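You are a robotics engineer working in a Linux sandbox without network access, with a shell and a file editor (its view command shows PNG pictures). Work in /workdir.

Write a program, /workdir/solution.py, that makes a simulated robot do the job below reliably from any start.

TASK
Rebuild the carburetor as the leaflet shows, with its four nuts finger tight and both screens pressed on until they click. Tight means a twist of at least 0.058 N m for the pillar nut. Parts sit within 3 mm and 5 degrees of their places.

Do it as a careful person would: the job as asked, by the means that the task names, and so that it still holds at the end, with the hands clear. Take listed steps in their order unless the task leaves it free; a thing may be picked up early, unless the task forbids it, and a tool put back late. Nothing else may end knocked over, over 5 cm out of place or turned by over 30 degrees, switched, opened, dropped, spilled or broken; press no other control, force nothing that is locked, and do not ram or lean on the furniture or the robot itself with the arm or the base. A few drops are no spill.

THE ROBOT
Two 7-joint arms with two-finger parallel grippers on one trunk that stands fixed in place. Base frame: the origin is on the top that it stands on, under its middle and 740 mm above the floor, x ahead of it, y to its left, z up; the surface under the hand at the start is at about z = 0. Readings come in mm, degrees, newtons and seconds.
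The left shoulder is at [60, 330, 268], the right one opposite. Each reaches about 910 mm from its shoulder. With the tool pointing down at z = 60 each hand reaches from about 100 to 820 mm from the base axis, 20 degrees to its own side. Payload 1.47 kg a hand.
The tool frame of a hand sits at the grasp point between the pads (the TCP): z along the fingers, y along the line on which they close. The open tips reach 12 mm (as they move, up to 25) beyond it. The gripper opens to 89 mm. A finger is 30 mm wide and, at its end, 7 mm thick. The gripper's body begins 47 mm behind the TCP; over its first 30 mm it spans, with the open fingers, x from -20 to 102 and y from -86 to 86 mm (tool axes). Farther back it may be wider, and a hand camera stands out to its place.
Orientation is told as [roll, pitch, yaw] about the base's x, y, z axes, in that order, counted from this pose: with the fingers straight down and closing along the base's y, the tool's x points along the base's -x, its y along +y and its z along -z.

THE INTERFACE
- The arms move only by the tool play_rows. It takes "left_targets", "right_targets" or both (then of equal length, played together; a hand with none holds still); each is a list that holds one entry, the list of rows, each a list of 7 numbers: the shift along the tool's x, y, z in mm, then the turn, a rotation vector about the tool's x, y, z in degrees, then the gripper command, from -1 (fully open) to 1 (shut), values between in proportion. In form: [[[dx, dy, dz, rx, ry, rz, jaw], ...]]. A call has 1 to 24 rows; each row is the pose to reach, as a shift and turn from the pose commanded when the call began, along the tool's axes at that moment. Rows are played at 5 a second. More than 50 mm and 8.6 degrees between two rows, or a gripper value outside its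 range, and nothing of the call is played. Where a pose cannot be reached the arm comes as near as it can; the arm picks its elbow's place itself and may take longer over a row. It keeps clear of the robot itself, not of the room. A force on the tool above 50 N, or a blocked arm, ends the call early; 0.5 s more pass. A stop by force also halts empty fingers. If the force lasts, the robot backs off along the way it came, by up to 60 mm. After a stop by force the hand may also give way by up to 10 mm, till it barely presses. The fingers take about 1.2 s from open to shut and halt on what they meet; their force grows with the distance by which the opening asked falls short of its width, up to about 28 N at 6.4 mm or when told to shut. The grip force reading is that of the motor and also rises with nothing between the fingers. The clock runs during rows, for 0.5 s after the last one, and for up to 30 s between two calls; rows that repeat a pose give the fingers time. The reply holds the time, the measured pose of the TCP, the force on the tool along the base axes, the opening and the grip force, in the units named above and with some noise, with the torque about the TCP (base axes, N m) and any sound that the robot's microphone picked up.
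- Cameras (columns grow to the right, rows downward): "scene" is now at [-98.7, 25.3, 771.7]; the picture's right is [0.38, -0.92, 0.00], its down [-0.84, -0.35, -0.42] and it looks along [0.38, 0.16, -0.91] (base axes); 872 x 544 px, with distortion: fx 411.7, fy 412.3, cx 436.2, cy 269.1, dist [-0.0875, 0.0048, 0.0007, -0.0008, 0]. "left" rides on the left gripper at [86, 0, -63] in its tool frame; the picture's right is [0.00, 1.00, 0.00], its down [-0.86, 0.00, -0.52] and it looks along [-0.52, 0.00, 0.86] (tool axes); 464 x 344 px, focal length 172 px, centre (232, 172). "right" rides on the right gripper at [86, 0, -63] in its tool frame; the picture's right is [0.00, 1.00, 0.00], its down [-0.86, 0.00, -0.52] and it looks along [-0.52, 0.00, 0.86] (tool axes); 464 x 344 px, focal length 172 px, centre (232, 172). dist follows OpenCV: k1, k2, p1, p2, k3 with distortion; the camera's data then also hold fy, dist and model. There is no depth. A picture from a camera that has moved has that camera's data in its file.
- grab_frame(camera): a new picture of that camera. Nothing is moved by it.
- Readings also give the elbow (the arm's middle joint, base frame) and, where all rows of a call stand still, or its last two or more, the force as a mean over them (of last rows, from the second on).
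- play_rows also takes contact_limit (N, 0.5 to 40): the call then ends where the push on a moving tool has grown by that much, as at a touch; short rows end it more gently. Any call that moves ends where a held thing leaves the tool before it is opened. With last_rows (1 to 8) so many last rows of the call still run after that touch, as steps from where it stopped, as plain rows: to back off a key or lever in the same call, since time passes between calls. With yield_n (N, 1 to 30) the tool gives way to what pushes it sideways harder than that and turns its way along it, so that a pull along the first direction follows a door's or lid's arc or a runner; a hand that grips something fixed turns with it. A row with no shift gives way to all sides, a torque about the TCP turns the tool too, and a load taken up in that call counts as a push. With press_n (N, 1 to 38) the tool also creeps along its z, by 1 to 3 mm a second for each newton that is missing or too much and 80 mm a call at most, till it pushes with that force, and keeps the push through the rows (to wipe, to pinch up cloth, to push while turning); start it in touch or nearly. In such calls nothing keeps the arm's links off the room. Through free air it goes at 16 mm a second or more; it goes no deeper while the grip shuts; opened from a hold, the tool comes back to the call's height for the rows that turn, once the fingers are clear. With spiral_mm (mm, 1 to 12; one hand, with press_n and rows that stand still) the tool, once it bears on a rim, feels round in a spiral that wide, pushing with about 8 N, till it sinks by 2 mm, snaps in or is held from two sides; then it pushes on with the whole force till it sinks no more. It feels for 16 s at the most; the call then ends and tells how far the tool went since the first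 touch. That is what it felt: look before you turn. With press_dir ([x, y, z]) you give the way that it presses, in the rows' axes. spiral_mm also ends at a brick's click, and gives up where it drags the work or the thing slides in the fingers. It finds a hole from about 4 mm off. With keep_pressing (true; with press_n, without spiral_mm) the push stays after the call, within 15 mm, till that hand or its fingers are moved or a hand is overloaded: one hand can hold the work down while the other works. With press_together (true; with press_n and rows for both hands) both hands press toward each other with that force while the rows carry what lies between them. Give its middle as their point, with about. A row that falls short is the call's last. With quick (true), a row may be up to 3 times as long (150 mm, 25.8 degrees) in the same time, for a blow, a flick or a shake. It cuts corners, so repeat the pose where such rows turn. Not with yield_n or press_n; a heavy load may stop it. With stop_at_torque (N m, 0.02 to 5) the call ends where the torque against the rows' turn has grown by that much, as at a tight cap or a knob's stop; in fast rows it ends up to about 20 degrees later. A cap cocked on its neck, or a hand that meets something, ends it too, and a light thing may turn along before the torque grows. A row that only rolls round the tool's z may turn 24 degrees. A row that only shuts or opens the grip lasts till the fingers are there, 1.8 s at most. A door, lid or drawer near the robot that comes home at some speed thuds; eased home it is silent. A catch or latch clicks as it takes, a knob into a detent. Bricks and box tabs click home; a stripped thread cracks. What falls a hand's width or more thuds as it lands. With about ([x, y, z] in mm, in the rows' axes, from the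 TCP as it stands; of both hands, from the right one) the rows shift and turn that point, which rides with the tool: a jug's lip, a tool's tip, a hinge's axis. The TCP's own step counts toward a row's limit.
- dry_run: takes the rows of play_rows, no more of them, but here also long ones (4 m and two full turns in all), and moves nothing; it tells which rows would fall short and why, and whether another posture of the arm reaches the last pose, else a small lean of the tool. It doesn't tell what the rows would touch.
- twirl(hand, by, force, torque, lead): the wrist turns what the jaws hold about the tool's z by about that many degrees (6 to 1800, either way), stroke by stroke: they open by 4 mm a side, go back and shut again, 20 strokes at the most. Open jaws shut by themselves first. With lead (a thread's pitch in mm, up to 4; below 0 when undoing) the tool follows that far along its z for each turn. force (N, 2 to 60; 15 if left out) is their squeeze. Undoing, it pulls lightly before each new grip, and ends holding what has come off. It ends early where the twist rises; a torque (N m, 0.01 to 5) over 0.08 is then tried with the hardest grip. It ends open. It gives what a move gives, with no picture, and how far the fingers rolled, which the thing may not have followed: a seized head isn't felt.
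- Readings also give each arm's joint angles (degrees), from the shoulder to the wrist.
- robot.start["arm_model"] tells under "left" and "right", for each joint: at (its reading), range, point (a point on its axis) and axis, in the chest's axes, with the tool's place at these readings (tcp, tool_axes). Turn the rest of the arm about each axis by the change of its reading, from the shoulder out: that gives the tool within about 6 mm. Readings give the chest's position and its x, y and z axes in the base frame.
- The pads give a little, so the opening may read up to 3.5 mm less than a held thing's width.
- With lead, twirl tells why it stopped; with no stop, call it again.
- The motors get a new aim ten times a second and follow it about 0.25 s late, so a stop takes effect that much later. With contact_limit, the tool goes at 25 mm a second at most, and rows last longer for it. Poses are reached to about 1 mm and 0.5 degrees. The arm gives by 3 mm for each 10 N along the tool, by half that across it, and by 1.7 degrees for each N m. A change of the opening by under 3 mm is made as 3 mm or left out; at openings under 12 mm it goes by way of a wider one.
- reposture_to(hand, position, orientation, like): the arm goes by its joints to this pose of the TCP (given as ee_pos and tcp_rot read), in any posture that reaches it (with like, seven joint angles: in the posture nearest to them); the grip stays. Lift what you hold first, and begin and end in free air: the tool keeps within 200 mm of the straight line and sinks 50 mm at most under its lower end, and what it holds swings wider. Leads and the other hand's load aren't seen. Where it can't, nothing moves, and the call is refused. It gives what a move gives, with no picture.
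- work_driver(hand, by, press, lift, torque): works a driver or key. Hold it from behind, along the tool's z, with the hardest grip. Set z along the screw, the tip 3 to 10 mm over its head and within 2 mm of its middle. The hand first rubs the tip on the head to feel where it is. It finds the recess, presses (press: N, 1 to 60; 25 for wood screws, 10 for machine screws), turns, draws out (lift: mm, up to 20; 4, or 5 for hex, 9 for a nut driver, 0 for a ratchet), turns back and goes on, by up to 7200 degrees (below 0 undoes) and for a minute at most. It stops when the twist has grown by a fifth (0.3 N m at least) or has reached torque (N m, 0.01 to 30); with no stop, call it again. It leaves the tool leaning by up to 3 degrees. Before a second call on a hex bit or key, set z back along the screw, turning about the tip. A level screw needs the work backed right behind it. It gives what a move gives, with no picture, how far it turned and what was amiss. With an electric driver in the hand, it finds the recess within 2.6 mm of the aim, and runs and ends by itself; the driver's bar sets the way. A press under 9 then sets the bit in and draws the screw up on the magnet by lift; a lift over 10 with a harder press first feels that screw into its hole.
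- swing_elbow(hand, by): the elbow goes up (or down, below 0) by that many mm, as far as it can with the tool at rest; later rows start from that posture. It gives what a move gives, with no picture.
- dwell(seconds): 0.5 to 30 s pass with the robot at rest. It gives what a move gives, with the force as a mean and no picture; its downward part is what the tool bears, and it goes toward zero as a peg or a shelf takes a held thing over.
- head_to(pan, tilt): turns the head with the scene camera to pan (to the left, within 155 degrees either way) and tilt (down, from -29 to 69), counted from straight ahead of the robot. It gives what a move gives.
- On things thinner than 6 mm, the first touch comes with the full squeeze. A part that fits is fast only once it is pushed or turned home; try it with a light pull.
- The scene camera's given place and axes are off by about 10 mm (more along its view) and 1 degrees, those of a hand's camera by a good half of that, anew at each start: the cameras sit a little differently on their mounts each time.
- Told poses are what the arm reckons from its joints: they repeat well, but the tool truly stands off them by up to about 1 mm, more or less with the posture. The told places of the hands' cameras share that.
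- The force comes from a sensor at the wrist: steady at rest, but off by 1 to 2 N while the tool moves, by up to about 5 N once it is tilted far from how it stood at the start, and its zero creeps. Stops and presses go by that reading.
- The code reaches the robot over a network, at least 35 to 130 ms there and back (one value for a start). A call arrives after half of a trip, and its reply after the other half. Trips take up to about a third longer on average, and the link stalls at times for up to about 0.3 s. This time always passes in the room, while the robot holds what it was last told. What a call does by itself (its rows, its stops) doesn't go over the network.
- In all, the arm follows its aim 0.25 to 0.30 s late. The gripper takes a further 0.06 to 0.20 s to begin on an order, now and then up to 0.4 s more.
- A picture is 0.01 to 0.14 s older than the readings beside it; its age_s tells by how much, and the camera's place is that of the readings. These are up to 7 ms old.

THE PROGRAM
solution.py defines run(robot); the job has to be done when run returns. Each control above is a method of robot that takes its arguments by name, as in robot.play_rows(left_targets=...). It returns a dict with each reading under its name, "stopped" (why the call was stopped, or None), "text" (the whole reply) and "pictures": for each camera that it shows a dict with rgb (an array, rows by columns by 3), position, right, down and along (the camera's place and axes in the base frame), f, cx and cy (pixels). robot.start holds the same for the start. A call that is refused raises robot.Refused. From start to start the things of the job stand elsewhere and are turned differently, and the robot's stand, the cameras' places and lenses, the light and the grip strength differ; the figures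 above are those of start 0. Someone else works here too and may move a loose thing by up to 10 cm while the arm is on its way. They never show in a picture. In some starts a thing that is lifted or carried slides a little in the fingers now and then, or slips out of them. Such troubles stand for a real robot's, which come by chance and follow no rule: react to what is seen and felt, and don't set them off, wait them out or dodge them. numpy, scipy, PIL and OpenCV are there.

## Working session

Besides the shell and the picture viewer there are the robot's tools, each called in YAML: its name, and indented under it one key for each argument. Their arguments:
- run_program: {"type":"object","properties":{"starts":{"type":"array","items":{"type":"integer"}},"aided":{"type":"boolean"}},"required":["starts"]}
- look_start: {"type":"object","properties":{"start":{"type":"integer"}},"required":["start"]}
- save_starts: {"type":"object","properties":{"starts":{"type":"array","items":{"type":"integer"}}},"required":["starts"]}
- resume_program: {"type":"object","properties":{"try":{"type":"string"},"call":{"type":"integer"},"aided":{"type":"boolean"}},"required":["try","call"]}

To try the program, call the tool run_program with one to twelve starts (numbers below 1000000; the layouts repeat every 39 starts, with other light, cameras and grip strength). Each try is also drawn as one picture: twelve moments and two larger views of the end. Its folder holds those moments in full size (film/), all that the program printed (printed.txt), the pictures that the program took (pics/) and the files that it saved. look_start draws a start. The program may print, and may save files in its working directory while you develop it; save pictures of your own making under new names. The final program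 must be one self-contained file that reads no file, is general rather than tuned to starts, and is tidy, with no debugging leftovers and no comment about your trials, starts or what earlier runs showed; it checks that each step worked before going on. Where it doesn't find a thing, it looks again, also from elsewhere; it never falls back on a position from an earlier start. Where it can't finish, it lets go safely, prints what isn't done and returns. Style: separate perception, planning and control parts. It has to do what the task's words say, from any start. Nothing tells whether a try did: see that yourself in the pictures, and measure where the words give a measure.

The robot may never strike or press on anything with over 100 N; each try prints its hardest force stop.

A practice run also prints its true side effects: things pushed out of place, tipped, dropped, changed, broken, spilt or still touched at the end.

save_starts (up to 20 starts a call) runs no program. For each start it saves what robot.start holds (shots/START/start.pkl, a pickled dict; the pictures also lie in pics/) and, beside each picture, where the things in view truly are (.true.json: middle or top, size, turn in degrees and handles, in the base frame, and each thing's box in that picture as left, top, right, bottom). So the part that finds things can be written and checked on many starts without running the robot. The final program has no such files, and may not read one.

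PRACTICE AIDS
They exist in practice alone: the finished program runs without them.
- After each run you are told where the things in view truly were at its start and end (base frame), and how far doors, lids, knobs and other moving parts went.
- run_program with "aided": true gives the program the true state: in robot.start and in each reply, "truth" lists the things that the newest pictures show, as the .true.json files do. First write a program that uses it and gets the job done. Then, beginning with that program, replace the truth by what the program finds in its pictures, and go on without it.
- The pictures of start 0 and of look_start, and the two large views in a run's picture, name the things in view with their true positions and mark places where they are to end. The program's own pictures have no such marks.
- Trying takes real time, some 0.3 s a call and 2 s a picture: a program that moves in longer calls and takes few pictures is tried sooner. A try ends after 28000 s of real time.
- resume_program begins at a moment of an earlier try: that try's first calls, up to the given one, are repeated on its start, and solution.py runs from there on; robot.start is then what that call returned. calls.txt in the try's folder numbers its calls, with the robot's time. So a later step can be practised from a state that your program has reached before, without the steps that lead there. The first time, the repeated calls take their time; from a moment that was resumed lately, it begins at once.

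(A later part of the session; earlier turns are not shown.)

```bash
cd /workdir/dev; wc -l p*.py hooks.py; cat p0_head.py p1_shape.py p2_hand.py
```

```text
   130 p0_head.py
   254 p1_shape.py
    38 p2_hand.py
   483 p3_view.py
   514 p4_plan.py
   154 p5_arm.py
   133 p6_crew.py
   346 p7_job.py
   119 hooks.py
  2171 total
"""Rebuilds the carburetor: finds the body and its parts, then fits them in the leaflet's order.

Lengths are in mm and angles in degrees. A pose is a 4 x 4 matrix in the robot's base frame.
"""
from copy import copy
from dataclasses import dataclass
from functools import cached_property, lru_cache

import cv2
import numpy as np
from scipy.spatial.transform import Rotation

# ======================================================================================
# Geometry
# ======================================================================================

UP = np.array([0.0, 0.0, 1.0])


def unit(v):
    return v / np.maximum(np.linalg.norm(v, axis=-1, keepdims=True), 1e-12)


def wrap(angle, period=360):
    return (angle + period / 2) % period - period / 2


def pose_of(position=(0, 0, 0), axes=np.eye(3)):
    pose = np.eye(4)
    pose[:3, :3], pose[:3, 3] = axes, position
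    return pose


def shift(x=0.0, y=0.0, z=0.0):
    return pose_of((x, y, z))


def turn(x=0.0, y=0.0, z=0.0):
    """The turn by a rotation vector."""
    return pose_of(axes=Rotation.from_rotvec([x, y, z], degrees=True).as_matrix())


def inverse(pose):
    return pose_of(-pose[:3, :3].T @ pose[:3, 3], pose[:3, :3].T)


def carry(pose, points):
    """Points given in a pose's frame, or in each of a stack of poses, told in the outer frame."""
    moved = np.asarray(points, float) @ np.swapaxes(pose[..., :3, :3], -1, -2)
    return moved + (pose[:3, 3] if pose.ndim == 2 else pose[:, None, :3, 3])


def nudged(pose, step):
    """The pose shifted by step[:3] and turned about its own origin by step[3:], in the outer axes."""
    return pose_of(pose[:3, 3] + step[:3], turn(*step[3:6])[:3, :3] @ pose[:3, :3])


def raised(pose, by):
    return shift(z=by) @ pose


def between(a, b, share):
    """The pose that lies that share of the way from a to b."""
    return nudged(a, share * np.r_[b[:3, 3] - a[:3, 3], rotation_vector(b @ inverse(a))])


def rotation_vector(pose):
    return Rotation.from_matrix(pose[:3, :3]).as_rotvec(degrees=True)


def heading(pose):
    return np.degrees(np.arctan2(pose[1, 0], pose[0, 0]))


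def lean(pose):
    """The angle between a pose's z and the vertical, either way up."""
    return np.degrees(np.arccos(min(1.0, abs(pose[2, 2]))))


def apart(a, b):
    """The level distance between two poses."""
    return float(np.linalg.norm(a[:2, 3] - b[:2, 3]))


class Box:
    """A solid between two corners."""

    def __init__(self, low, high):
        self.low, self.high = np.minimum(low, high), np.maximum(low, high)
        self.middle, self.half = (self.low + self.high) / 2, (self.high - self.low) / 2
        self.span = np.linalg.norm(np.abs(self.middle) + self.half)

    def skin(self, pitch):
        """Points spread over the box's faces."""
        ticks = [np.linspace(-1, 1, max(2, int(np.ceil(2 * half / pitch)) + 1)) for half in self.half]
        grid = np.stack(np.meshgrid(*ticks), -1).reshape(-1, 3)
        return self.middle + self.half * grid[np.abs(grid).max(1) == 1]

    def distance(self, points):
        d = np.abs(points - self.middle) - self.half
        return np.linalg.norm(np.maximum(d, 0), axis=-1) + np.minimum(d.max(-1), 0)

    def blocks(self, eye, points):
        """Which points the box hides from the eye."""
        way = points - eye
        way = np.where(np.abs(way) < 1e-9, 1e-9, way)
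        a, b = (self.low - eye) / way, (self.high - eye) / way
        enter, leave = np.minimum(a, b).max(-1), np.maximum(a, b).min(-1)
        return (enter < leave) & (enter < 1) & (leave > 0)


class Drum:
    """An upright cylinder, cone or tube."""

    def __init__(self, radius, foot, top, bore=0.0, top_radius=None, at=(0, 0)):
        self.radius, self.foot, self.top, self.bore, self.at = radius, foot, top, bore, np.array(at, float)
        self.top_radius = radius if top_radius is None else top_radius
        widest = max(radius, self.top_radius)
        self.low, self.high = np.r_[self.at - widest, foot], np.r_[self.at + widest, top]
        self.span = np.hypot(np.hypot(*at) + widest, max(abs(foot), abs(top)))

    def distance(self, points):
        r, z = np.linalg.norm(points[..., :2] - self.at, axis=-1), points[..., 2]
        side = r - np.interp(z, (self.foot, self.top), (self.radius, self.top_radius))
        if self.bore:
            side = np.maximum(side, self.bore - r)
        end = np.maximum(self.foot - z, z - self.top)
        return np.hypot(np.maximum(side, 0), np.maximum(end, 0)) + np.minimum(np.maximum(side, end), 0)


# ======================================================================================
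# What the things look like
# ======================================================================================

DARK_INSIDE, DARK_OUTSIDE, EITHER = 1, -1, 0


def ring(radius, z, at=(0, 0), shade=EITHER, skip=0.0):
    """Edge samples round a level circle: rows of point, tangent and the side that is darker."""
    a = np.linspace(0, 2 * np.pi, int(np.clip(radius * 3, 16, 48)), endpoint=False) + 0.05
    a = a[np.abs(np.sin(a)) >= skip]
    o = np.zeros_like(a)
    return np.c_[at[0] + radius * np.cos(a), at[1] + radius * np.sin(a), o + z, -np.sin(a), np.cos(a), o, o + shade]


def line(start, end, shade=EITHER, pitch=3.0):
    start, way = np.array(start, float), np.subtract(end, start)
    count = max(2, round(np.linalg.norm(way) / pitch))
    points = start + way * ((np.arange(count) + 0.5) / count)[:, None]
    return np.c_[points, np.tile([*unit(way), shade], (count, 1))]


def frame(x0, x1, y0, y1, z, corner=0.0, shade=EITHER, pitch=3.0):
    """Edge samples along a level rectangle, without its rounded corners."""
    c = corner
    sides = [((x0 + c, y0), (x1 - c, y0)), ((x1, y0 + c), (x1, y1 - c)),
             ((x1 - c, y1), (x0 + c, y1)), ((x0, y1 - c), (x0, y0 + c))]
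    return np.vstack([line((*a, z), (*b, z), shade, pitch) for a, b in sides])


class Shape:
    """The solids that make up a thing, and the edges that a camera can see on it."""

    def __init__(self, solids, edges=(np.zeros((0, 7)),), walls=(), coiled=False):
        self.solids, self.edges, self.walls = solids, np.vstack(edges), [(*wall, 0, 0)[:6] for wall in walls]
        self.coiled, self.fuzzy = coiled, False
        self.span = max(solid.span for solid in solids)
        self.bounds = Box(np.min([solid.low for solid in solids], 0), np.max([solid.high for solid in solids], 0))
        self.radius = self.bounds.half[:2].max() * (1.25 if self.bounds.half[:2].min() > 60 else 1)

    def distance(self, points):
        return np.min([solid.distance(points) for solid in self.solids], axis=0)

    @cached_property
    def fallen(self):
        """The same thing with the edges that show when it lies on its side or stands on its head."""
        solids, edges, walls = [], [], []
        for solid in self.solids:
            if isinstance(solid, Drum):
                solids.append(Drum(solid.radius, solid.foot, solid.top, 0, solid.top_radius, solid.at))
                edges += [ring(solid.radius, solid.foot, solid.at)[::2], ring(solid.top_radius, solid.top, solid.at)[::2]]
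                if solid.radius == solid.top_radius:
                    walls += 2 * [(solid.radius, solid.foot + 0.5, solid.top - 0.5, EITHER, *solid.at)]
            else:
                solids.append(solid)
                corners = solid.skin(np.inf)
                edges += [line(a, b) for a in corners for b in corners if (a < b).sum() == 1 and (a <= b).all()]
        shape = Shape(solids, edges, walls)
        shape.fuzzy = self.coiled
        return shape

    def resting(self, tilt, roll=0):
        """The pose in which the thing rests, tipped over that far, with its middle over the origin."""
        pose = turn(y=tilt) @ turn(z=roll) @ shift(*-self.bounds.middle)
        return raised(pose, -carry(pose, self.edges[:, :3])[:, 2].min())

    def lengthwise(self, pose):
        """The level step that takes the thing, in that pose, just past its own end."""
        return max(2.2 * self.bounds.half[:, None] * pose[:3, :3].T * [1, 1, 0], key=np.linalg.norm)

    def seen_from(self, eye):
        """The fixed edges and the flanks of round walls that the thing itself doesn't hide."""
        edges = [self.edges]
        for radius, foot, top, shade, x, y in self.walls:
            spread = np.arccos(min(1.0, radius / max(np.hypot(eye[0] - x, eye[1] - y), 1e-6)))
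            for side in (1, -1):
                a = np.arctan2(eye[1] - y, eye[0] - x) + side * spread
                ends = [(x + radius * np.cos(a), y + radius * np.sin(a), z) for z in (foot, top)]
                edges.append(line(*ends[::side], shade, 2.0))
        edges = np.vstack(edges)
        steps = np.geomspace(0.8, 70, 20)[:, None, None]
        rays = edges[:, :3] + steps * unit(eye - edges[:, :3])
        return edges[self.distance(rays).min(0) > -0.25]


# The body's frame lies on its top face between the barrels, with x toward the float chamber.
DECK = 118.0
BARRELS = [(0, 45), (0, -45)]
MAIN_WELLS = [(17, 10.5), (17, -10.5)]
IDLE_WELLS = [(-14, 10.5), (-14, -10.5)]
PUMP_WELL = (72, -45)
CHAMBER = (70.2, 23)
STUDS = [(42, 45), (42, -45), (-42, 45), (-42, -45)]
BARE_DECK = [(38, 0, 0), (-35, 0, 0), (38, 20, 0), (-35, 20, 0), (45, -20, 0)]
STUD_TOP = 16.0
COVER_THICK = 6.0
FLANGE_THICK = 5.0


def body_shape():
    edges = [frame(-52, 92, -74, 74, 0, 13, pitch=5), frame(54.4, 86, -11.8, 57.8, 0, 2, DARK_INSIDE),
             ring(8.4, -1, PUMP_WELL, DARK_INSIDE)]
    edges += [ring(19.2, -1, at, DARK_INSIDE, skip=0.35) for at in BARRELS]
    edges += [ring(5.6, -1, at, DARK_INSIDE) for at in MAIN_WELLS]
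    edges += [ring(4.7, -1, at, DARK_INSIDE) for at in IDLE_WELLS]
    return Shape([Drum(3.5, 0, STUD_TOP, at=at) for at in STUDS], edges)


def choke_shape():
    return Shape([Drum(18.3, 0, 26, 16.5)],
                 [ring(18.3, 25.5, shade=DARK_INSIDE), ring(18.3, 0.6, shade=DARK_INSIDE)],
                 [(18.3, 1, 25, DARK_INSIDE)])


def booster_shape():
    edges = [ring(15.6, 24, shade=DARK_INSIDE, skip=0.2), ring(18.3, 23, skip=0.3), ring(18.3, 0.7),
             ring(7.3, 23, shade=DARK_OUTSIDE, skip=0.35), ring(5.6, 23, shade=DARK_INSIDE)]
    for s in (1, -1):
        edges.append(line((s * 22.8, -3.5, 24), (s * 22.8, 3.5, 24), pitch=1.4))
        for t in (1, -1):
            edges.append(line((s * 19, t * 4, 24), (s * 22.5, t * 4, 24), pitch=1.2))
            edges.append(line((s * 8.5, t * 1.6, 22), (s * 14.5, t * 1.6, 22), pitch=2.0))
    tabs = [Box((s * 17, -3.5, 16), (s * 22.8, 3.5, 23.5)) for s in (1, -1)]
    return Shape([Drum(18.3, 0, 23.5, 15.8), Drum(7.2, 4, 22.5, 5.7), *tabs], edges, [(18.3, 1, 22, EITHER)])


def emulsion_shape():
    return Shape([Drum(5, 35, 48), Drum(3.5, 6, 35), Drum(4.6, 0, 6)], [ring(5, 47.6)],
                 [(5, 35, 47, EITHER), (3.5, 21, 31, EITHER)])


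def jet_shape():
    return Shape([Drum(4, 16, 28), Drum(2.7, 6, 16), Drum(3.5, 0, 6)], [ring(4.05, 27.5)], [(4.05, 17, 27, EITHER)])


def float_shape():
    return Shape([Box((-32.3, -13.3, 0.7), (32.3, 13.3, 23.1)), Drum(2.5, 25, 34)],
                 [frame(-20, 20, -4.2, 4.2, 26.9, 0.7, DARK_OUTSIDE, 2), frame(-32.3, 32.3, -13.3, 13.3, 23.1, 4, DARK_INSIDE, 4),
                  frame(-32.3, 32.3, -13.3, 13.3, 2, 4, DARK_INSIDE, 4)])


def spring_shape():
    return Shape([Drum(6.6, 0, 19.6)], [ring(7.5, 19.4), ring(5.2, 19.4, shade=DARK_INSIDE), ring(7.5, 0.8)],
                 [(7.5, 1, 19, EITHER)], coiled=True)


def plunger_shape():
    return Shape([Drum(5.3, 26, 36), Drum(3.8, 12, 26), Drum(7.9, 0, 12)],
                 [ring(5.3, 35.3), ring(7.9, 12), ring(7.9, 0.8)],
                 [(5.3, 27, 35, EITHER), (3.9, 14, 24, EITHER), (7.9, 1, 11, EITHER)])


def cover_shape():
    t = COVER_THICK
    edges = [frame(-52, 92, -74, 74, t, 13, pitch=6), ring(6.5, t, PUMP_WELL, DARK_INSIDE),
             ring(4.9, 24, (10, 0), DARK_INSIDE)]
    edges += [ring(18.2, t, at) for at in BARRELS] + [ring(3.5, t, at, DARK_INSIDE) for at in STUDS]
    return Shape([Box((-52, -74, 0), (92, 74, t)), Box((-6, -11, 0), (46, 11, 24)),
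                  Box((56, -10, 0), (84, 56, 14)), Drum(7, 0, 33, at=CHAMBER)], edges)


def trumpet_shape():
    t, edges = FLANGE_THICK, [ring(24.6, 35.3)]
    for s in (1, -1):
        ear = ring(8.5, t, (s * 42, 0))
        edges += [ring(3.2, t, (s * 42, 0)), ear[s * ear[:, 0] > 44]]
        edges += [line((s * 10, k * 22.6, t), (s * 44.5, k * 8.1, t)) for k in (1, -1)]
    return Shape([Drum(20, 0, 22), Drum(20, 22, 35.5, top_radius=24.5), Box((-50, -8, 0), (50, 8, t)),
                  Box((-28, -17, 0), (28, 17, t))], edges)


def nut_shape():
    corners = [(6.9 * np.cos(a), 6.9 * np.sin(a)) for a in np.radians(np.arange(0, 361, 60))]
    edges = [ring(7.5, 1.5)] + [line((*a, 46), (*b, 46), pitch=1.6) for a, b in zip(corners, corners[1:])]
    edges += [line((*a, 5), (*a, 44), pitch=4) for a in corners[:6]]
    return Shape([Drum(6.2, 0, 46), Drum(5, 46, 49, top_radius=2), Drum(7.4, 0, 1.5)], edges)


def screen_shape():
    return Shape([Drum(28, 0, 12), Drum(23, 12, 15), Drum(22, 15, 21, top_radius=8)],
                 [ring(28, 12, shade=DARK_INSIDE), ring(28, 0.4, shade=DARK_INSIDE), ring(23.1, 15.5, shade=DARK_OUTSIDE)])


def jet_block_shape():
    holes = [ring(5.4, 21.5, (x, 0), DARK_INSIDE) for x in (-69, -23, 23, 69)]
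    return Shape([Box((-88, -18.5, 0), (88, 18.5, 21.5))], [frame(-88, 88, -18.5, 18.5, 21.5, 2, pitch=5), *holes])


def nut_block_shape():
    holes = [ring(8.9, 15.5, (x, y), DARK_INSIDE) for x in (-24, 24) for y in (-24, 24)]
    return Shape([Box((-43, -43, 0), (43, 43, 15.5))], [frame(-43, 43, -43, 43, 15.5, 2, pitch=5), *holes])


@dataclass(frozen=True, eq=False)
class Kind:
    """A sort of thing on the bench."""
    name: str
    shape: Shape
    count: int
    level: float         # the height at which its clearest edges lie
    period: int = 0      # the turn after which it looks the same; 0 if it is round
    stands_at: float = 0.0
    metal: str = ""      # brass or steel, where the colour helps to tell a small thing
    falls: tuple = ()    # the other ways in which it can come to rest, each a tilt and a roll


ON_SIDE, ON_HEAD = (90, 0), (180, 0)
CHOKE = Kind("choke tube", choke_shape(), 2, 25.5, falls=(ON_SIDE,))
BOOSTER = Kind("booster venturi", booster_shape(), 2, 23.5, 180, falls=((90, 90), (90, 45), (90, 135), ON_HEAD))
EMULSION = Kind("emulsion tube", emulsion_shape(), 2, 47.6, stands_at=4.0, metal="brass", falls=(ON_SIDE,))
JET = Kind("idle jet", jet_shape(), 2, 27.5, metal="steel", falls=(ON_SIDE,))
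FLOAT = Kind("float", float_shape(), 1, 25.0, 180, falls=((90, 90), ON_HEAD))
SPRING = Kind("pump spring", spring_shape(), 1, 19.2, metal="steel", falls=(ON_SIDE,))
PLUNGER = Kind("pump plunger", plunger_shape(), 1, 35.3, metal="brass", falls=((96, 0),))
COVER = Kind("cover", cover_shape(), 1, COVER_THICK, 360)
TRUMPET = Kind("trumpet", trumpet_shape(), 2, 35.3, 180, falls=((90, 90), ON_HEAD))
NUT = Kind("pillar nut", nut_shape(), 4, 46.0, 60, metal="steel", falls=((91.5, 30),))
SCREEN = Kind("screen", screen_shape(), 2, 12.0)
JET_BLOCK = Kind("jet block", jet_block_shape(), 1, 21.5, 180)
NUT_BLOCK = Kind("nut block", nut_block_shape(), 1, 15.5, 90)
LARGE_KINDS = [COVER, JET_BLOCK, NUT_BLOCK, TRUMPET, SCREEN, FLOAT, BOOSTER, CHOKE]
SMALL_KINDS = [NUT, EMULSION, SPRING, PLUNGER, JET]
PARTS = [kind for kind in LARGE_KINDS + SMALL_KINDS if kind not in (JET_BLOCK, NUT_BLOCK)]


@dataclass(eq=False)
class Thing:
    shape: Shape
    pose: np.ndarray
    kind: Kind = None

    @property
    def upright(self):
        return self.pose[2, 2] > 0.9

    @property
    def middle(self):
        return carry(self.pose, self.shape.bounds.middle)

    def distance(self, points):
        return self.shape.distance(carry(inverse(self.pose), points))


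BODY = body_shape()
BODY_BLOCK = Shape([Box((-52, -74, -DECK), (92, 74, 0)), Box((-52, -87, -DECK), (92, 87, 20 - DECK)),
                    Box((-30, -95, -DECK), (45, -70, -55))] + BODY.solids)

# The leaflet's frame lies at the middle of its lower edge and leans back with it.
LEAFLET_LEAN = turn(y=30)
LEAFLET = Shape([Box((0.5, -210, 0), (8, 210, 311))],
                [line((0, -210, 0), (0, 210, 0), pitch=8), line((0, 210, 0), (0, 210, 130), pitch=5),
                 line((0, -210, 130), (0, -210, 0), pitch=5)])


# The hand: its camera's nominal place, and how far the fingertips reach beyond the TCP.
CAMERA_MOUNT = pose_of((86, 0, -63), np.array([[0, 1, 0], [-0.8567, 0, -0.5158], [-0.5158, 0, 0.8567]]).T)
HAND_DOWN = turn(y=180)
FULL_GAP = 88.8


def tip_reach(gap):
    return float(np.interp(gap, (0, 22, 44, 56, 67, 78, FULL_GAP), (24.6, 25.2, 24.1, 22.4, 19.7, 16.3, 12.0)))


def finger_boxes(gap):
    """The fingers and their links in the tool frame."""
    tip, inner = tip_reach(gap), gap / 2
    return [box for side in (1, -1) for box in (
        Box((-15.5, side * (inner - 0.3), tip - 11), (15.5, side * (inner + 8), tip + 0.5)),
        Box((-15.5, side * (inner - 0.3), tip - 44), (15.5, side * (inner + 14), tip - 9)),
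        Box((-17, side * (inner + 2), -75), (17, side * (inner + 24), tip - 40)))]


@lru_cache(maxsize=32)
def hand_skin(gap):
    """Points all over the hand and its camera in the tool frame, closest at the fingertips."""
    housing = [Box((-26, -54, -90), (28, 54, -45)), Box((-41, -54, -150), (41, 54, -90)),
               Box((-56, -20, -115), (-26, 20, -78)), Box((62, -20, -94), (106, 20, -46)),
               Box((30, -12, -125), (82, 12, -86))]
    pitches = [4, 7, 12] * 2 + [13] * len(housing)
    y, z = np.interp(gap, (8, 44, FULL_GAP), (59, 74, 89)), np.interp(gap, (8, 44, FULL_GAP), (-43, -52, -66))
    knuckle = [(gap / 2 + 15, tip_reach(gap) - 36), (y - 8, z + 11), (y, z + 4), (y, z - 10), (54, -90)]
    links = [line((x, side * a[0], a[1]), (x, side * b[0], b[1]), pitch=6)[:, :3]
             for a, b in zip(knuckle, knuckle[1:]) for x in (-16, -5, 5, 16) for side in (1, -1)]
    return np.vstack(links + [box.skin(pitch) for box, pitch in zip(finger_boxes(gap) + housing, pitches)])


def hand_at(x, y, z, yaw):
    """The tool pointing down, with its camera on the side of that heading."""
    return shift(x, y, z) @ turn(z=yaw + 180) @ HAND_DOWN
```

```bash
cd /workdir/dev; cat p3_view.py
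```

```text
# ======================================================================================
# Perception
# ======================================================================================

class View:
    """One picture with the pose of its camera, and of the hand that carries it."""

    def __init__(self, picture, camera, tool=None, gap=0.0):
        self.camera, self.tool, self.gap = camera, tool, gap
        self.focal = np.array([picture["f"], picture.get("fy", picture["f"])])
        self.centre = np.array([picture["cx"], picture["cy"]]) - 0.5
        self.lens = np.array([[self.focal[0], 0, self.centre[0]], [0, self.focal[1], self.centre[1]], [0, 0, 1]])
        rgb = np.ascontiguousarray(picture["rgb"])
        if "dist" in picture:
            rgb = cv2.undistort(rgb, self.lens, np.asarray(picture["dist"], float))
        self.size = np.array(rgb.shape[1::-1])
        self.tone = cv2.GaussianBlur(np.log(rgb.astype(np.float32) + TONE_FLOOR), (0, 0), 0.6)
        self.grain = edge_field(self.tone)
        self.screens = []
        if tool is not None:
            self.screens = [(inverse(tool), box) for box in finger_boxes(gap)]

    @cached_property
    def softened(self):
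        """The same view without its finest detail, such as the coils of a spring."""
        view = copy(self)
        view.tone = cv2.GaussianBlur(self.tone, (0, 0), 1.1)
        view.grain = edge_field(view.tone)
        return view

    def pixels(self, in_camera):
        return in_camera[..., :2] / np.maximum(in_camera[..., 2:], 1.0) * self.focal + self.centre

    def project(self, points):
        return self.pixels(carry(inverse(self.camera), points))

    def shows(self, points, border=4):
        """Which points lie in the picture with nothing known in front of them."""
        uv = self.project(points)
        good = ((uv > border) & (uv < self.size - 1 - border)).all(-1)
        for to_box, box in self.screens:
            good &= ~box.blocks(carry(to_box, self.camera[:3, 3]), carry(to_box, points))
        return good

    def detail(self, points):
        """The pixels a square mm with which level ground at some points shows; 0 where it is hidden or far aside."""
        local, height = carry(inverse(self.camera), points), self.camera[2, 3] - points[..., 2]
        steep = height > 0.55 * np.linalg.norm(local, axis=-1)
        return self.shows(points, 8) * steep * self.focal[0] ** 2 * height / np.maximum(local[..., 2], 10) ** 3

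    def outline(self, shape, pose):
        """The visible edge samples of a shape, with their pixels and the normals there."""
        edges = shape.seen_from(carry(inverse(pose), self.camera[:3, 3]))
        edges = edges[self.shows(carry(pose, edges[:, :3]))]
        uv = self.project(carry(pose, edges[:, :3]))
        along = unit(self.project(carry(pose, edges[:, :3] + 0.1 * edges[:, 3:6])) - uv)
        return edges, uv, along[:, ::-1] * [-1, 1]

    def match(self, shape, pose, reach):
        """For each visible edge sample, the picture's best edge within reach pixels across it."""
        edges, uv, normal = self.outline(shape, pose)
        if not len(edges):
            return np.zeros((0, 3)), np.zeros((0, 2)), np.zeros((0, 2)), np.zeros(0)
        offsets = np.arange(-reach - 0.5, reach + 0.51, 0.25)
        across = uv[:, None] + normal[:, None] * offsets[:, None]
        beside = normal[:, None, ::-1] * [1, -1]
        tone = (self.softened if shape.fuzzy else self).tone
        profile = sum(sample(tone, across + k * beside, cv2.INTER_CUBIC) for k in (-0.8, 0, 0.8)) / 3
        step, offsets = profile[:, 4:] - profile[:, :-4], offsets[2:-2]
        strength = np.sqrt((step ** 2).mean(-1))
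        strength[step.mean(-1) * edges[:, 6:] < 0] = 0
        peak = np.zeros_like(strength, bool)
        peak[:, 1:-1] = (strength[:, 1:-1] >= strength[:, :-2]) & (strength[:, 1:-1] > strength[:, 2:])
        best = (peak * strength * np.exp(-(offsets / reach) ** 2)).argmax(1)
        rows = np.flatnonzero(peak[np.arange(len(best)), best])
        left, middle, right = (strength[rows, best[rows] + k] for k in (-1, 0, 1))
        offset = offsets[best[rows]] + 0.125 * (left - right) / (left - 2 * middle + right)
        weight = middle ** 2 / (middle ** 2 + (2 * FAINT_EDGE) ** 2)
        return edges[rows, :3], uv[rows] + normal[rows] * offset[:, None], normal[rows], weight


TONE_FLOOR = 30.0
FAINT_EDGE = 0.025


def sample(image, uv, how=cv2.INTER_LINEAR):
    """The image's values at a two-dimensional table of pixels."""
    return cv2.remap(image, uv.astype(np.float32), None, how, borderMode=cv2.BORDER_REPLICATE)


def edge_field(tone, faint=FAINT_EDGE):
    """Each pixel's edge direction as a doubled angle, of length near 1 on a clear edge."""
    gx, gy = (cv2.Sobel(tone, cv2.CV_32F, *order, scale=1 / 8) for order in ((1, 0), (0, 1)))
    xx, yy, xy = (gx * gx).mean(-1), (gy * gy).mean(-1), (gx * gy).mean(-1)
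    return np.dstack([xx - yy, 2 * xy]) / (xx + yy + faint ** 2)[..., None]


def doubled(normal):
    return np.stack([normal[..., 0] ** 2 - normal[..., 1] ** 2, 2 * normal[..., 0] * normal[..., 1]], -1)


def support(views, shape, pose, shifts=np.zeros((1, 3))):
    """How well the pictures' edges bear out a shape, up to 1, for each of some shifts of its pose."""
    total, count = np.zeros(len(shifts)), 0
    for view in views:
        edges, _, normal = view.outline(shape, pose)
        if len(edges):
            uv = view.project(carry(pose, edges[:, :3]) + shifts[:, None])
            total += (sample((view.softened if shape.fuzzy else view).grain, uv) * doubled(normal)).sum((1, 2))
            count += len(edges)
    return total / max(count, 0.25 * len(shape.edges) * len(views), 1)


def align(views, shape, placed, spread, reaches, found=None):
    """Fits unknowns with the given spreads to the edges; placed(x, view) gives the poses of camera and shape.

    found may tell for each view where the shape shows in it to begin with.
    """
    spread = np.asarray(spread, float)
    x, free = np.zeros(len(spread)), np.flatnonzero(spread)

    def misses(x):
        parts = []
        for view, (points, uv, normal, _) in zip(views, matches):
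            camera, pose = placed(x, view)
            parts.append(((view.pixels(carry(inverse(camera) @ pose, points)) - uv) * normal).sum(1))
        return np.concatenate(parts)

    for reach in reaches:
        found = found or [view.camera @ inverse(placed(x, view)[0]) @ placed(x, view)[1] for view in views]
        matches, found = [view.match(shape, pose, reach) for view, pose in zip(views, found)], None
        weight, miss = np.concatenate([m[3] for m in matches]), misses(x)
        slope = np.stack([(misses(x + 0.01 * np.eye(len(x))[k]) - miss) / 0.01 for k in free], 1)
        step = np.zeros(len(free))
        for _ in range(6 * bool(len(miss))):
            scale = max(0.45, reach / 4, np.median(np.abs(miss + slope @ step)))
            w = weight / (scale ** 2 + (miss + slope @ step) ** 2) / 4
            normal_matrix = slope.T @ (slope * w[:, None]) + np.diag(spread[free] ** -2.0)
            step = -np.linalg.solve(normal_matrix, slope.T @ (w * miss) + x[free] / spread[free] ** 2)
        x[free] += step
    return x


def refine(views, shape, pose, spread, reaches=(3, 2, 1.5, 1.5)):
    """The pose near the given one that fits the pictures best."""
    return nudged(pose, align(views, shape, lambda x, view: (view.camera, nudged(pose, x)), spread, reaches))


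def search(views, shape, pose, reach, pitch=1.0, yaws=(0,)):
    """The best supported pose within a level reach of the given one, and its support."""
    steps = np.arange(-round(reach / pitch), round(reach / pitch) + 1) * pitch
    shifts = np.stack(np.meshgrid(steps, steps, [0.0]), -1).reshape(-1, 3)
    pivot = shift(*carry(pose, shape.bounds.middle))
    turned = [pivot @ turn(z=yaw) @ inverse(pivot) @ pose for yaw in yaws]
    scores = np.array([support(views, shape, trial, shifts) for trial in turned])
    i, j = np.unravel_index(scores.argmax(), scores.shape)
    return shift(*shifts[j]) @ turned[i], scores[i, j]


class Chart:
    """A grid on a level plane, onto which pictures are laid."""

    def __init__(self, low, high, pitch, size=None):
        self.low, self.pitch = np.array(low, float), pitch
        self.size = size or tuple(5 * int(n / 5 + 1) for n in (np.array(high) - self.low) / pitch)

    def points(self, z=0.0):
        x, y = np.meshgrid(*(self.low[k] + self.pitch * np.arange(self.size[k]) for k in (0, 1)))
        return np.stack([x, y, np.full_like(x, z)], -1)

    def lay(self, view, image, z):
        """An image of that view as it falls on the plane at height z."""
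        plane = np.array([[self.pitch, 0, self.low[0]], [0, self.pitch, self.low[1]], [0, 0, z], [0, 0, 1]])
        return cv2.warpPerspective(image, view.lens @ (inverse(view.camera) @ plane)[:3], self.size,
                                   flags=cv2.INTER_LINEAR | cv2.WARP_INVERSE_MAP, borderMode=cv2.BORDER_REPLICATE)

    def response(self, grain, edges, yaw=0.0):
        """The support of level edges, turned by yaw, for their origin at each grid point."""
        spin = turn(z=yaw)
        cells = np.round(carry(spin, edges[:, :3])[:, :2] / self.pitch).astype(int)
        half = np.abs(cells).max()
        kernel = np.zeros((2 * half + 1, 2 * half + 1, 2), np.float32)
        np.add.at(kernel, (cells[:, 1] + half, cells[:, 0] + half), -doubled(carry(spin, edges[:, 3:6])) / len(edges))
        return sum(cv2.filter2D(grain[..., k], -1, kernel[..., k], borderType=cv2.BORDER_CONSTANT) for k in (0, 1))

    def peaks(self, score, count, spacing):
        """The highest separate maxima, as level places with their cells."""
        score, found = score.copy(), []
        for _ in range(count):
            row, column = np.unravel_index(score.argmax(), score.shape)
            found.append((self.low + self.pitch * np.array([column, row]), (row, column)))
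            cv2.circle(score, (int(column), int(row)), round(spacing / self.pitch), -9.0, -1)
        return found


def spot_body(view):
    """The body's most likely pose in one picture, and its support."""
    chart = Chart((50, -500), (750, 900), 2.0)
    grain = edge_field(cv2.GaussianBlur(chart.lay(view, view.tone, DECK), (0, 0), 0.8), 0.04)
    grain *= view.shows(chart.points(DECK))[..., None]
    yaws = np.arange(-45, 46, 3)
    scores = np.array([chart.response(grain, BODY.edges, yaw) for yaw in yaws])
    (at, cell), = chart.peaks(scores.max(0), 1, 20)
    pose = shift(*at, DECK) @ turn(z=yaws[scores[:, cell[0], cell[1]].argmax()])
    pose = refine([view], BODY, pose, (8, 8, 10, 0, 0, 3), (5, 4, 3, 2, 1.5))
    seen = len(view.outline(BODY, pose)[0]) / len(BODY.edges)
    return pose, support([view], BODY, pose)[0] * min(1.0, seen / 0.7)


def calibrate(views, body):
    """The place of a hand's camera in the tool frame, the body's pose, and how well the two fit the views."""
    def placed(x, view):
        return view.tool @ mount(x), nudged(body, [x[6], x[7], 0, 0, 0, x[8]])

    def mount(x):
        return shift(*x[:3]) @ CAMERA_MOUNT @ turn(*x[3:6])

    found = []
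    for view in views:
        starts = [search([view], BODY, raised(body, up), 27, 1.5, (-2, 0, 2)) for up in (-10, 0, 10)]
        found.append(refine([view], BODY, max(starts, key=lambda start: start[1])[0], (4, 4, 8, 1, 1, 2), (4, 3, 2)))
    x = align(views, BODY, placed, (8, 8, 8, 1, 1, 1, 15, 15, 3), (2, 3, 2, 1.5, 1.5), found)
    for view in views:
        view.camera = view.tool @ mount(x)
    body = placed(x, views[0])[1]
    return mount(x), body, support(views, BODY, body)[0]


def best_views(views, point, count=5):
    detail = np.array([view.detail(np.array([point], float))[0] for view in views])
    return [views[k] for k in np.argsort(-detail)[:count] if detail[k] > 0.2 * detail.max()]


class Overlay:
    """Many views laid over each other on a level plane: what lies at its height adds up, the rest is blurred."""

    def __init__(self, views, chart):
        self.chart, self.patches = chart, []
        self.weight, coarse = np.full(chart.size[::-1], 0.05, np.float32), chart.points(22)[2::5, 2::5]
        for view in views:
            detail = cv2.erode(np.minimum(view.detail(coarse), 1).astype(np.float32), np.ones((3, 3)))
            x, y, width, height = cv2.boundingRect((detail > 0.12).astype(np.uint8))
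            if width:
                patch = Chart(chart.low + 5 * chart.pitch * np.array([x, y]), None, chart.pitch, (5 * width, 5 * height))
                weight = np.kron(detail[y:y + height, x:x + width], np.ones((5, 5), np.float32))
                cells = np.s_[5 * y:5 * (y + height), 5 * x:5 * (x + width)]
                self.patches.append((view, patch, cells, weight))
                self.weight[cells] += weight

    def mean(self, z, measure=lambda grain: grain):
        total = np.zeros((*self.weight.shape, 2), np.float32)
        for view, patch, cells, weight in self.patches:
            total[cells] += measure(edge_field(patch.lay(view, view.tone, z))) * weight[..., None]
        return total / self.weight[..., None]

    def outlines(self, edges, level, yaws, allowed, count):
        """The level poses at which some edges at that height show best."""
        grain = self.mean(level)
        score, turned = np.full(allowed.shape, -1, np.float32), np.zeros(allowed.shape)
        for yaw in yaws:
            response = np.where(allowed, self.chart.response(grain, edges, yaw), -1)
            score, turned = np.maximum(score, response), np.where(response > score, yaw, turned)
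        return [shift(*at) @ turn(z=turned[cell]) for at, cell in self.chart.peaks(score, count, 20) if allowed[cell]]

    def standing(self, kind, allowed, count):
        """The poses at which a kind of thing most likely stands."""
        edges = kind.shape.edges[(np.abs(kind.shape.edges[:, 2] - kind.level) < 2) & (kind.shape.edges[:, 5] == 0)]
        reach = np.linalg.norm(edges[:, :2], axis=1).max()
        yaws = np.arange(0, kind.period, 220 / reach) if kind.period and kind.shape.radius > 30 else (0,)
        return [raised(pose, kind.stands_at)
                for pose in self.outlines(edges, kind.level + kind.stands_at, yaws, allowed, count)]

    def lying(self, shape, rest, allowed, count):
        """The poses at which a shape most likely lies in that resting pose."""
        edges = shape.seen_from(carry(inverse(rest), 500 * UP))
        points, tangents = carry(rest, edges[:, :3]), edges[:, 3:6] @ rest[:3, :3].T
        edges = np.c_[points, unit(tangents * [1, 1, 0])][np.abs(tangents[:, 2]) < 0.6]
        crossed = np.c_[edges[:, :3], np.cross(UP, edges[:, 3:])]
        step = np.r_[shape.lengthwise(rest), 0, 0, 0]
        edges = np.vstack([edges, crossed[::2] + step, crossed[1::2] - step])
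        return [pose @ rest for pose in self.outlines(edges, np.median(edges[:, 2]), range(0, 360, 10), allowed, count)]

    def clutter(self, allowed, count, z=22.0):
        """The places, with a measure, where edges run in all directions as they do round a small thing."""
        def crossing(grain):
            size = 4.5 / self.chart.pitch
            strength = cv2.GaussianBlur(np.linalg.norm(grain, axis=-1), (0, 0), size)
            spare = strength - np.linalg.norm(cv2.GaussianBlur(grain, (0, 0), size), axis=-1)
            return np.sqrt(np.maximum(spare, 0))[..., None]

        score = self.mean(z, crossing)[..., 0] ** 2
        score *= allowed & (score >= cv2.dilate(score, np.ones((5, 5))))
        return [(at, score[cell]) for at, cell in self.chart.peaks(score, count, 14) if score[cell] > 0]


def colour(views, points):
    """The median brightness, warmth (red over blue) and redness (red over green) at some points."""
    tones = np.vstack([sample(view.tone, view.project(points)[None])[0] - view.white for view in views])
    return np.median(np.c_[tones.mean(1), tones[:, 0] - tones[:, 2], tones[:, 0] - tones[:, 1]], axis=0)


def examine(views, shape, pose, reach, yaws):
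    """The pose near the given one at which a shape fits the views best, and its support."""
    if reach > 4:
        pose, _ = search(views, shape, pose, reach, 1.5, yaws[::2])
    pose, _ = search(views, shape, pose, 2, 1.0, yaws)
    pose = refine(views, shape, pose, (2, 2, 0.7, 0, 0, 4 * (len(yaws) > 1)), (2, 1.5))
    return pose, support(views, shape, pose)[0]


def trial_yaws(kind):
    """The turns worth trying on a thing's proposed pose."""
    if kind in (COVER, JET_BLOCK, NUT_BLOCK, FLOAT):
        return range(-6, 7, 2)
    return range(0, kind.period or 1, 4 if kind is TRUMPET else 10)


def has_its_colour(views, kind, pose):
    warmth = colour(views, carry(pose, [(0, 0, kind.level - down) for down in (3, 6, 9)]))[1]
    return {"brass": warmth > 0.33, "steel": warmth < 0.4}.get(kind.metal, True)


def covered(things, points, margin):
    """Which level places lie in or near some things."""
    hit = np.zeros(points.shape[:-1], bool)
    for thing in things:
        near = np.linalg.norm(points[..., :2] - thing.pose[:2, 3], axis=-1) < thing.shape.span + margin
        probes = points[near] * [1, 1, 0] + [0, 0, 5 if thing.upright else thing.middle[2]]
        hit[near] |= (thing.distance(probes) < margin) | (np.linalg.norm(probes - thing.pose[:3, 3], axis=-1) < 18 * (
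            thing.kind in LARGE_KINDS))
    return hit


def in_rack(things, points):
    """Which level places lie on the block that holds the emulsion tubes."""
    return covered([thing for thing in things if thing.kind is JET_BLOCK], points, 2)


def take_stock(views, low, high, is_bench):
    """The things that the views clearly show to stand on the bench between two corners."""
    found, overlay = [], Overlay(views, Chart(low, high, 2.0))
    points = overlay.chart.points()
    free = is_bench(points)
    for kind in LARGE_KINDS:
        fits = []
        for pose in overlay.standing(kind, free, kind.count + 2):
            close = best_views(views, carry(pose, (0, 0, kind.level)), 6)
            if close:
                fits.append((*examine(close, kind.shape, pose, 5, trial_yaws(kind))[::-1], kind))
        chosen = choose(fits, 0.55 if kind in PARTS else 0.45, 30)
        free &= ~covered(chosen, points, 8)
        found += chosen

    overlay = Overlay(views, Chart(low, high, 1.25))
    points = overlay.chart.points()
    free, rack = is_bench(points) & ~covered(found, points, 4), in_rack(found, points)
    spots = [at for at, _ in overlay.clutter(free, 4 + sum(kind.count for kind in SMALL_KINDS))]
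    for kind in SMALL_KINDS:
        allowed = free | rack if kind is EMULSION else free
        spots = [pose[:2, 3] for pose in overlay.standing(kind, allowed, kind.count + 2)] + spots
    fits, tried = [], []
    for at in spots:
        close = best_views(views, (*at, 25), 6)
        if close and all(np.linalg.norm(at - other) > 3 for other in tried):
            tried.append(at)
            racked = in_rack(found, np.array([[*at, 0]]))[0]
            for kind in [EMULSION] if racked else SMALL_KINDS:
                pose, score = examine(close, kind.shape, shift(*at, kind.stands_at * racked), 6, trial_yaws(kind))
                if has_its_colour(close, kind, pose):
                    fits.append((score, pose, kind))
    return found + choose(fits, 0.4, 14)


def choose(fits, least, spacing):
    """The best supported fits that lie apart, as things, and of each kind no more than there are."""
    chosen, taken = [], []
    for score, pose, kind in sorted(fits, key=lambda fit: -fit[0]):
        if score > least and all(apart(pose, other) > spacing for other in taken):
            taken.append(pose)
            if sum(thing.kind is kind for thing in chosen) < kind.count:
                chosen.append(Thing(kind.shape, pose, kind))
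    return chosen


def own_support(views, shape, pose):
    """A shape's support, less what it owes to lines that run on past both its ends."""
    here, *beyond = support(views, shape, pose, np.outer((0, 1, -1), shape.lengthwise(pose)))
    return here - max(0.0, min(beyond))


def suspects(views, low, high, is_bench, kind, known):
    """Places between two corners where a part of a kind may stand or lie, best first."""
    overlay = Overlay(views, Chart(low, high, 1.25 if kind in SMALL_KINDS else 2.0))
    points = overlay.chart.points()
    free = is_bench(points) & ~covered(known, points, 2)
    allowed = free | (in_rack(known, points) & ~covered([t for t in known if t.kind is kind], points, 8) & (kind is EMULSION))
    trials = [(kind.shape, pose, trial_yaws(kind)) for pose in overlay.standing(kind, allowed, 5)]
    for fall in kind.falls:
        shape = kind.shape.fallen
        trials += [(shape, pose, range(-12, 13, 4)) for pose in overlay.lying(shape, shape.resting(*fall), free, 8)]
    fits = []
    for shape, pose, yaws in trials:
        close = best_views(views, carry(pose, shape.bounds.middle), 6)
        if close:
            pose, _ = examine(close, shape, pose, 5, yaws)
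            if has_its_colour(close, kind, pose):
                fits.append((own_support(close, shape, pose), carry(pose, shape.bounds.middle)[:2]))
    places = []
    for score, at in sorted(fits, key=lambda fit: -fit[0]):
        if score > 0.2 and all(np.linalg.norm(at - other) > 12 for _, other in places):
            places.append((score, at))
    note("  suspects", kind.name, [(round(score, 2), at.round()) for score, at in places[:5]])
    return places


def recognise(views, kind, at, known):
    """The support of a part of a kind whose middle is near a level place, and the part as it most likely rests."""
    fits, floor = [], kind.stands_at * in_rack(known, np.array([[*at, 0]]))[0]
    for fall in (None, *kind.falls):
        shape = kind.shape.fallen if fall else kind.shape
        rest = shape.resting(*fall) if fall else shift(*-shape.bounds.middle[:2], floor)
        yaws = range(0, 360 if fall else kind.period or 1, 6)
        pose, _ = search(views, shape, shift(*at) @ rest, 7.5, 1.5, yaws)
        pivot = shift(*carry(pose, shape.bounds.middle))
        for flip in (0, 180) if fall else (0,):
            turned = pivot @ turn(z=flip) @ inverse(pivot) @ pose
            fitted, _ = examine(views, shape, turned, 5, range(-6, 7, 2) if len(yaws) > 1 else (0,))
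            if has_its_colour(views, kind, fitted):
                fits.append((own_support(views, shape, fitted), Thing(shape, fitted, kind)))
    note("  recognise", kind.name, at, len(views), [(round(s, 2), round(lean(t.pose))) for s, t in fits])
    return max(fits, key=lambda fit: fit[0], default=(0.0, None))


def shows_seated(view, kind, pose):
    """Whether a view from close above shows a part in its seat. The spring lies too deep to be seen."""
    top = carry(pose, [(x, y, kind.level) for x in (-2, 0, 2) for y in (-2, 0, 2)])
    if kind is CHOKE:
        far_wall = top[4] + kind.shape.radius * unit((top[4] - view.camera[:3, 3]) * [1, 1, 0])
        above, below = (colour([view], far_wall + np.outer(depths, UP))[0] for depths in ((4, 7, 10), (-3, -6, -9)))
        return below < above - 0.22
    if kind in (EMULSION, JET):
        return colour([view], top)[0] > -0.95
    if kind is PLUNGER:
        return colour([view], top)[1] > 0.25
    fitted = refine([view], kind.shape, pose, (1, 1, 1.5, 0, 0, 2 * (kind.period > 60)))
    score = support([view], kind.shape, fitted)[0]
    note("  seated", fitted[:3, 3] - pose[:3, 3], wrap(heading(fitted) - heading(pose)), score)
    return kind in (SPRING, NUT) or score > {BOOSTER: 0.48, COVER: 0.5}.get(kind, 0.3)


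def find_leaflet(views, body):
    """The pose of the leaflet that leans behind the body."""
    foot = body @ shift(238, -35, -DECK)
    close = [view for y in (195, -195) for view in best_views(views, carry(foot, (0, y, 0)), 4)]
    starts = [search(close, LEAFLET, foot @ turn(z=yaw) @ LEAFLET_LEAN, 60, 2) for yaw in np.arange(-3, 3.1, 1)]
    return refine(close, LEAFLET, max(starts, key=lambda start: start[1])[0], (3, 3, 3, 0, 2, 2))


def locate(view, part, reach=6):
    """The pose near its known one at which a close view shows a part, or None."""
    yaws = range(-6, 7, 2) if part.kind.period or not part.upright else (0,)
    pose, _ = search([view], part.shape, part.pose, reach, 1.0, yaws)
    pose = refine([view], part.shape, pose, (2, 2, 0, 0, 0, 4 * (len(yaws) > 1)), (2, 1.5))
    score = support([view], part.shape, pose)[0]
    note(" seen", pose[:3, 3] - part.pose[:3, 3], wrap(heading(pose) - heading(part.pose)), score)
    return pose if score > (0.22 if part.kind in SMALL_KINDS or not part.upright else 0.4) else None


def locate_in_hand(view, shape, held, turns):
    """The pose in the tool frame at which a view shows a held part, which may have slid, and its support."""
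    def placed(x, view):
        return view.camera, view.tool @ shift(*x[:3]) @ pad @ turn(y=x[3]) @ inverse(pad) @ held @ turn(z=x[4])

    pad = shift(z=tip_reach(view.gap) - 6)
    pose = placed(align([view], shape, placed, (1, 0.6, 0.3, 0.3, 2 * turns), (2, 1.5)), view)[1]
    return inverse(view.tool) @ pose, support([view], shape, pose)[0]


def deck_white(views, body):
    """The tone of the body's bare top face, against which a camera's colours are told."""
    return np.median(np.vstack([sample(view.tone, view.project(carry(body, BARE_DECK))[None])[0] for view in views]), 0)
```

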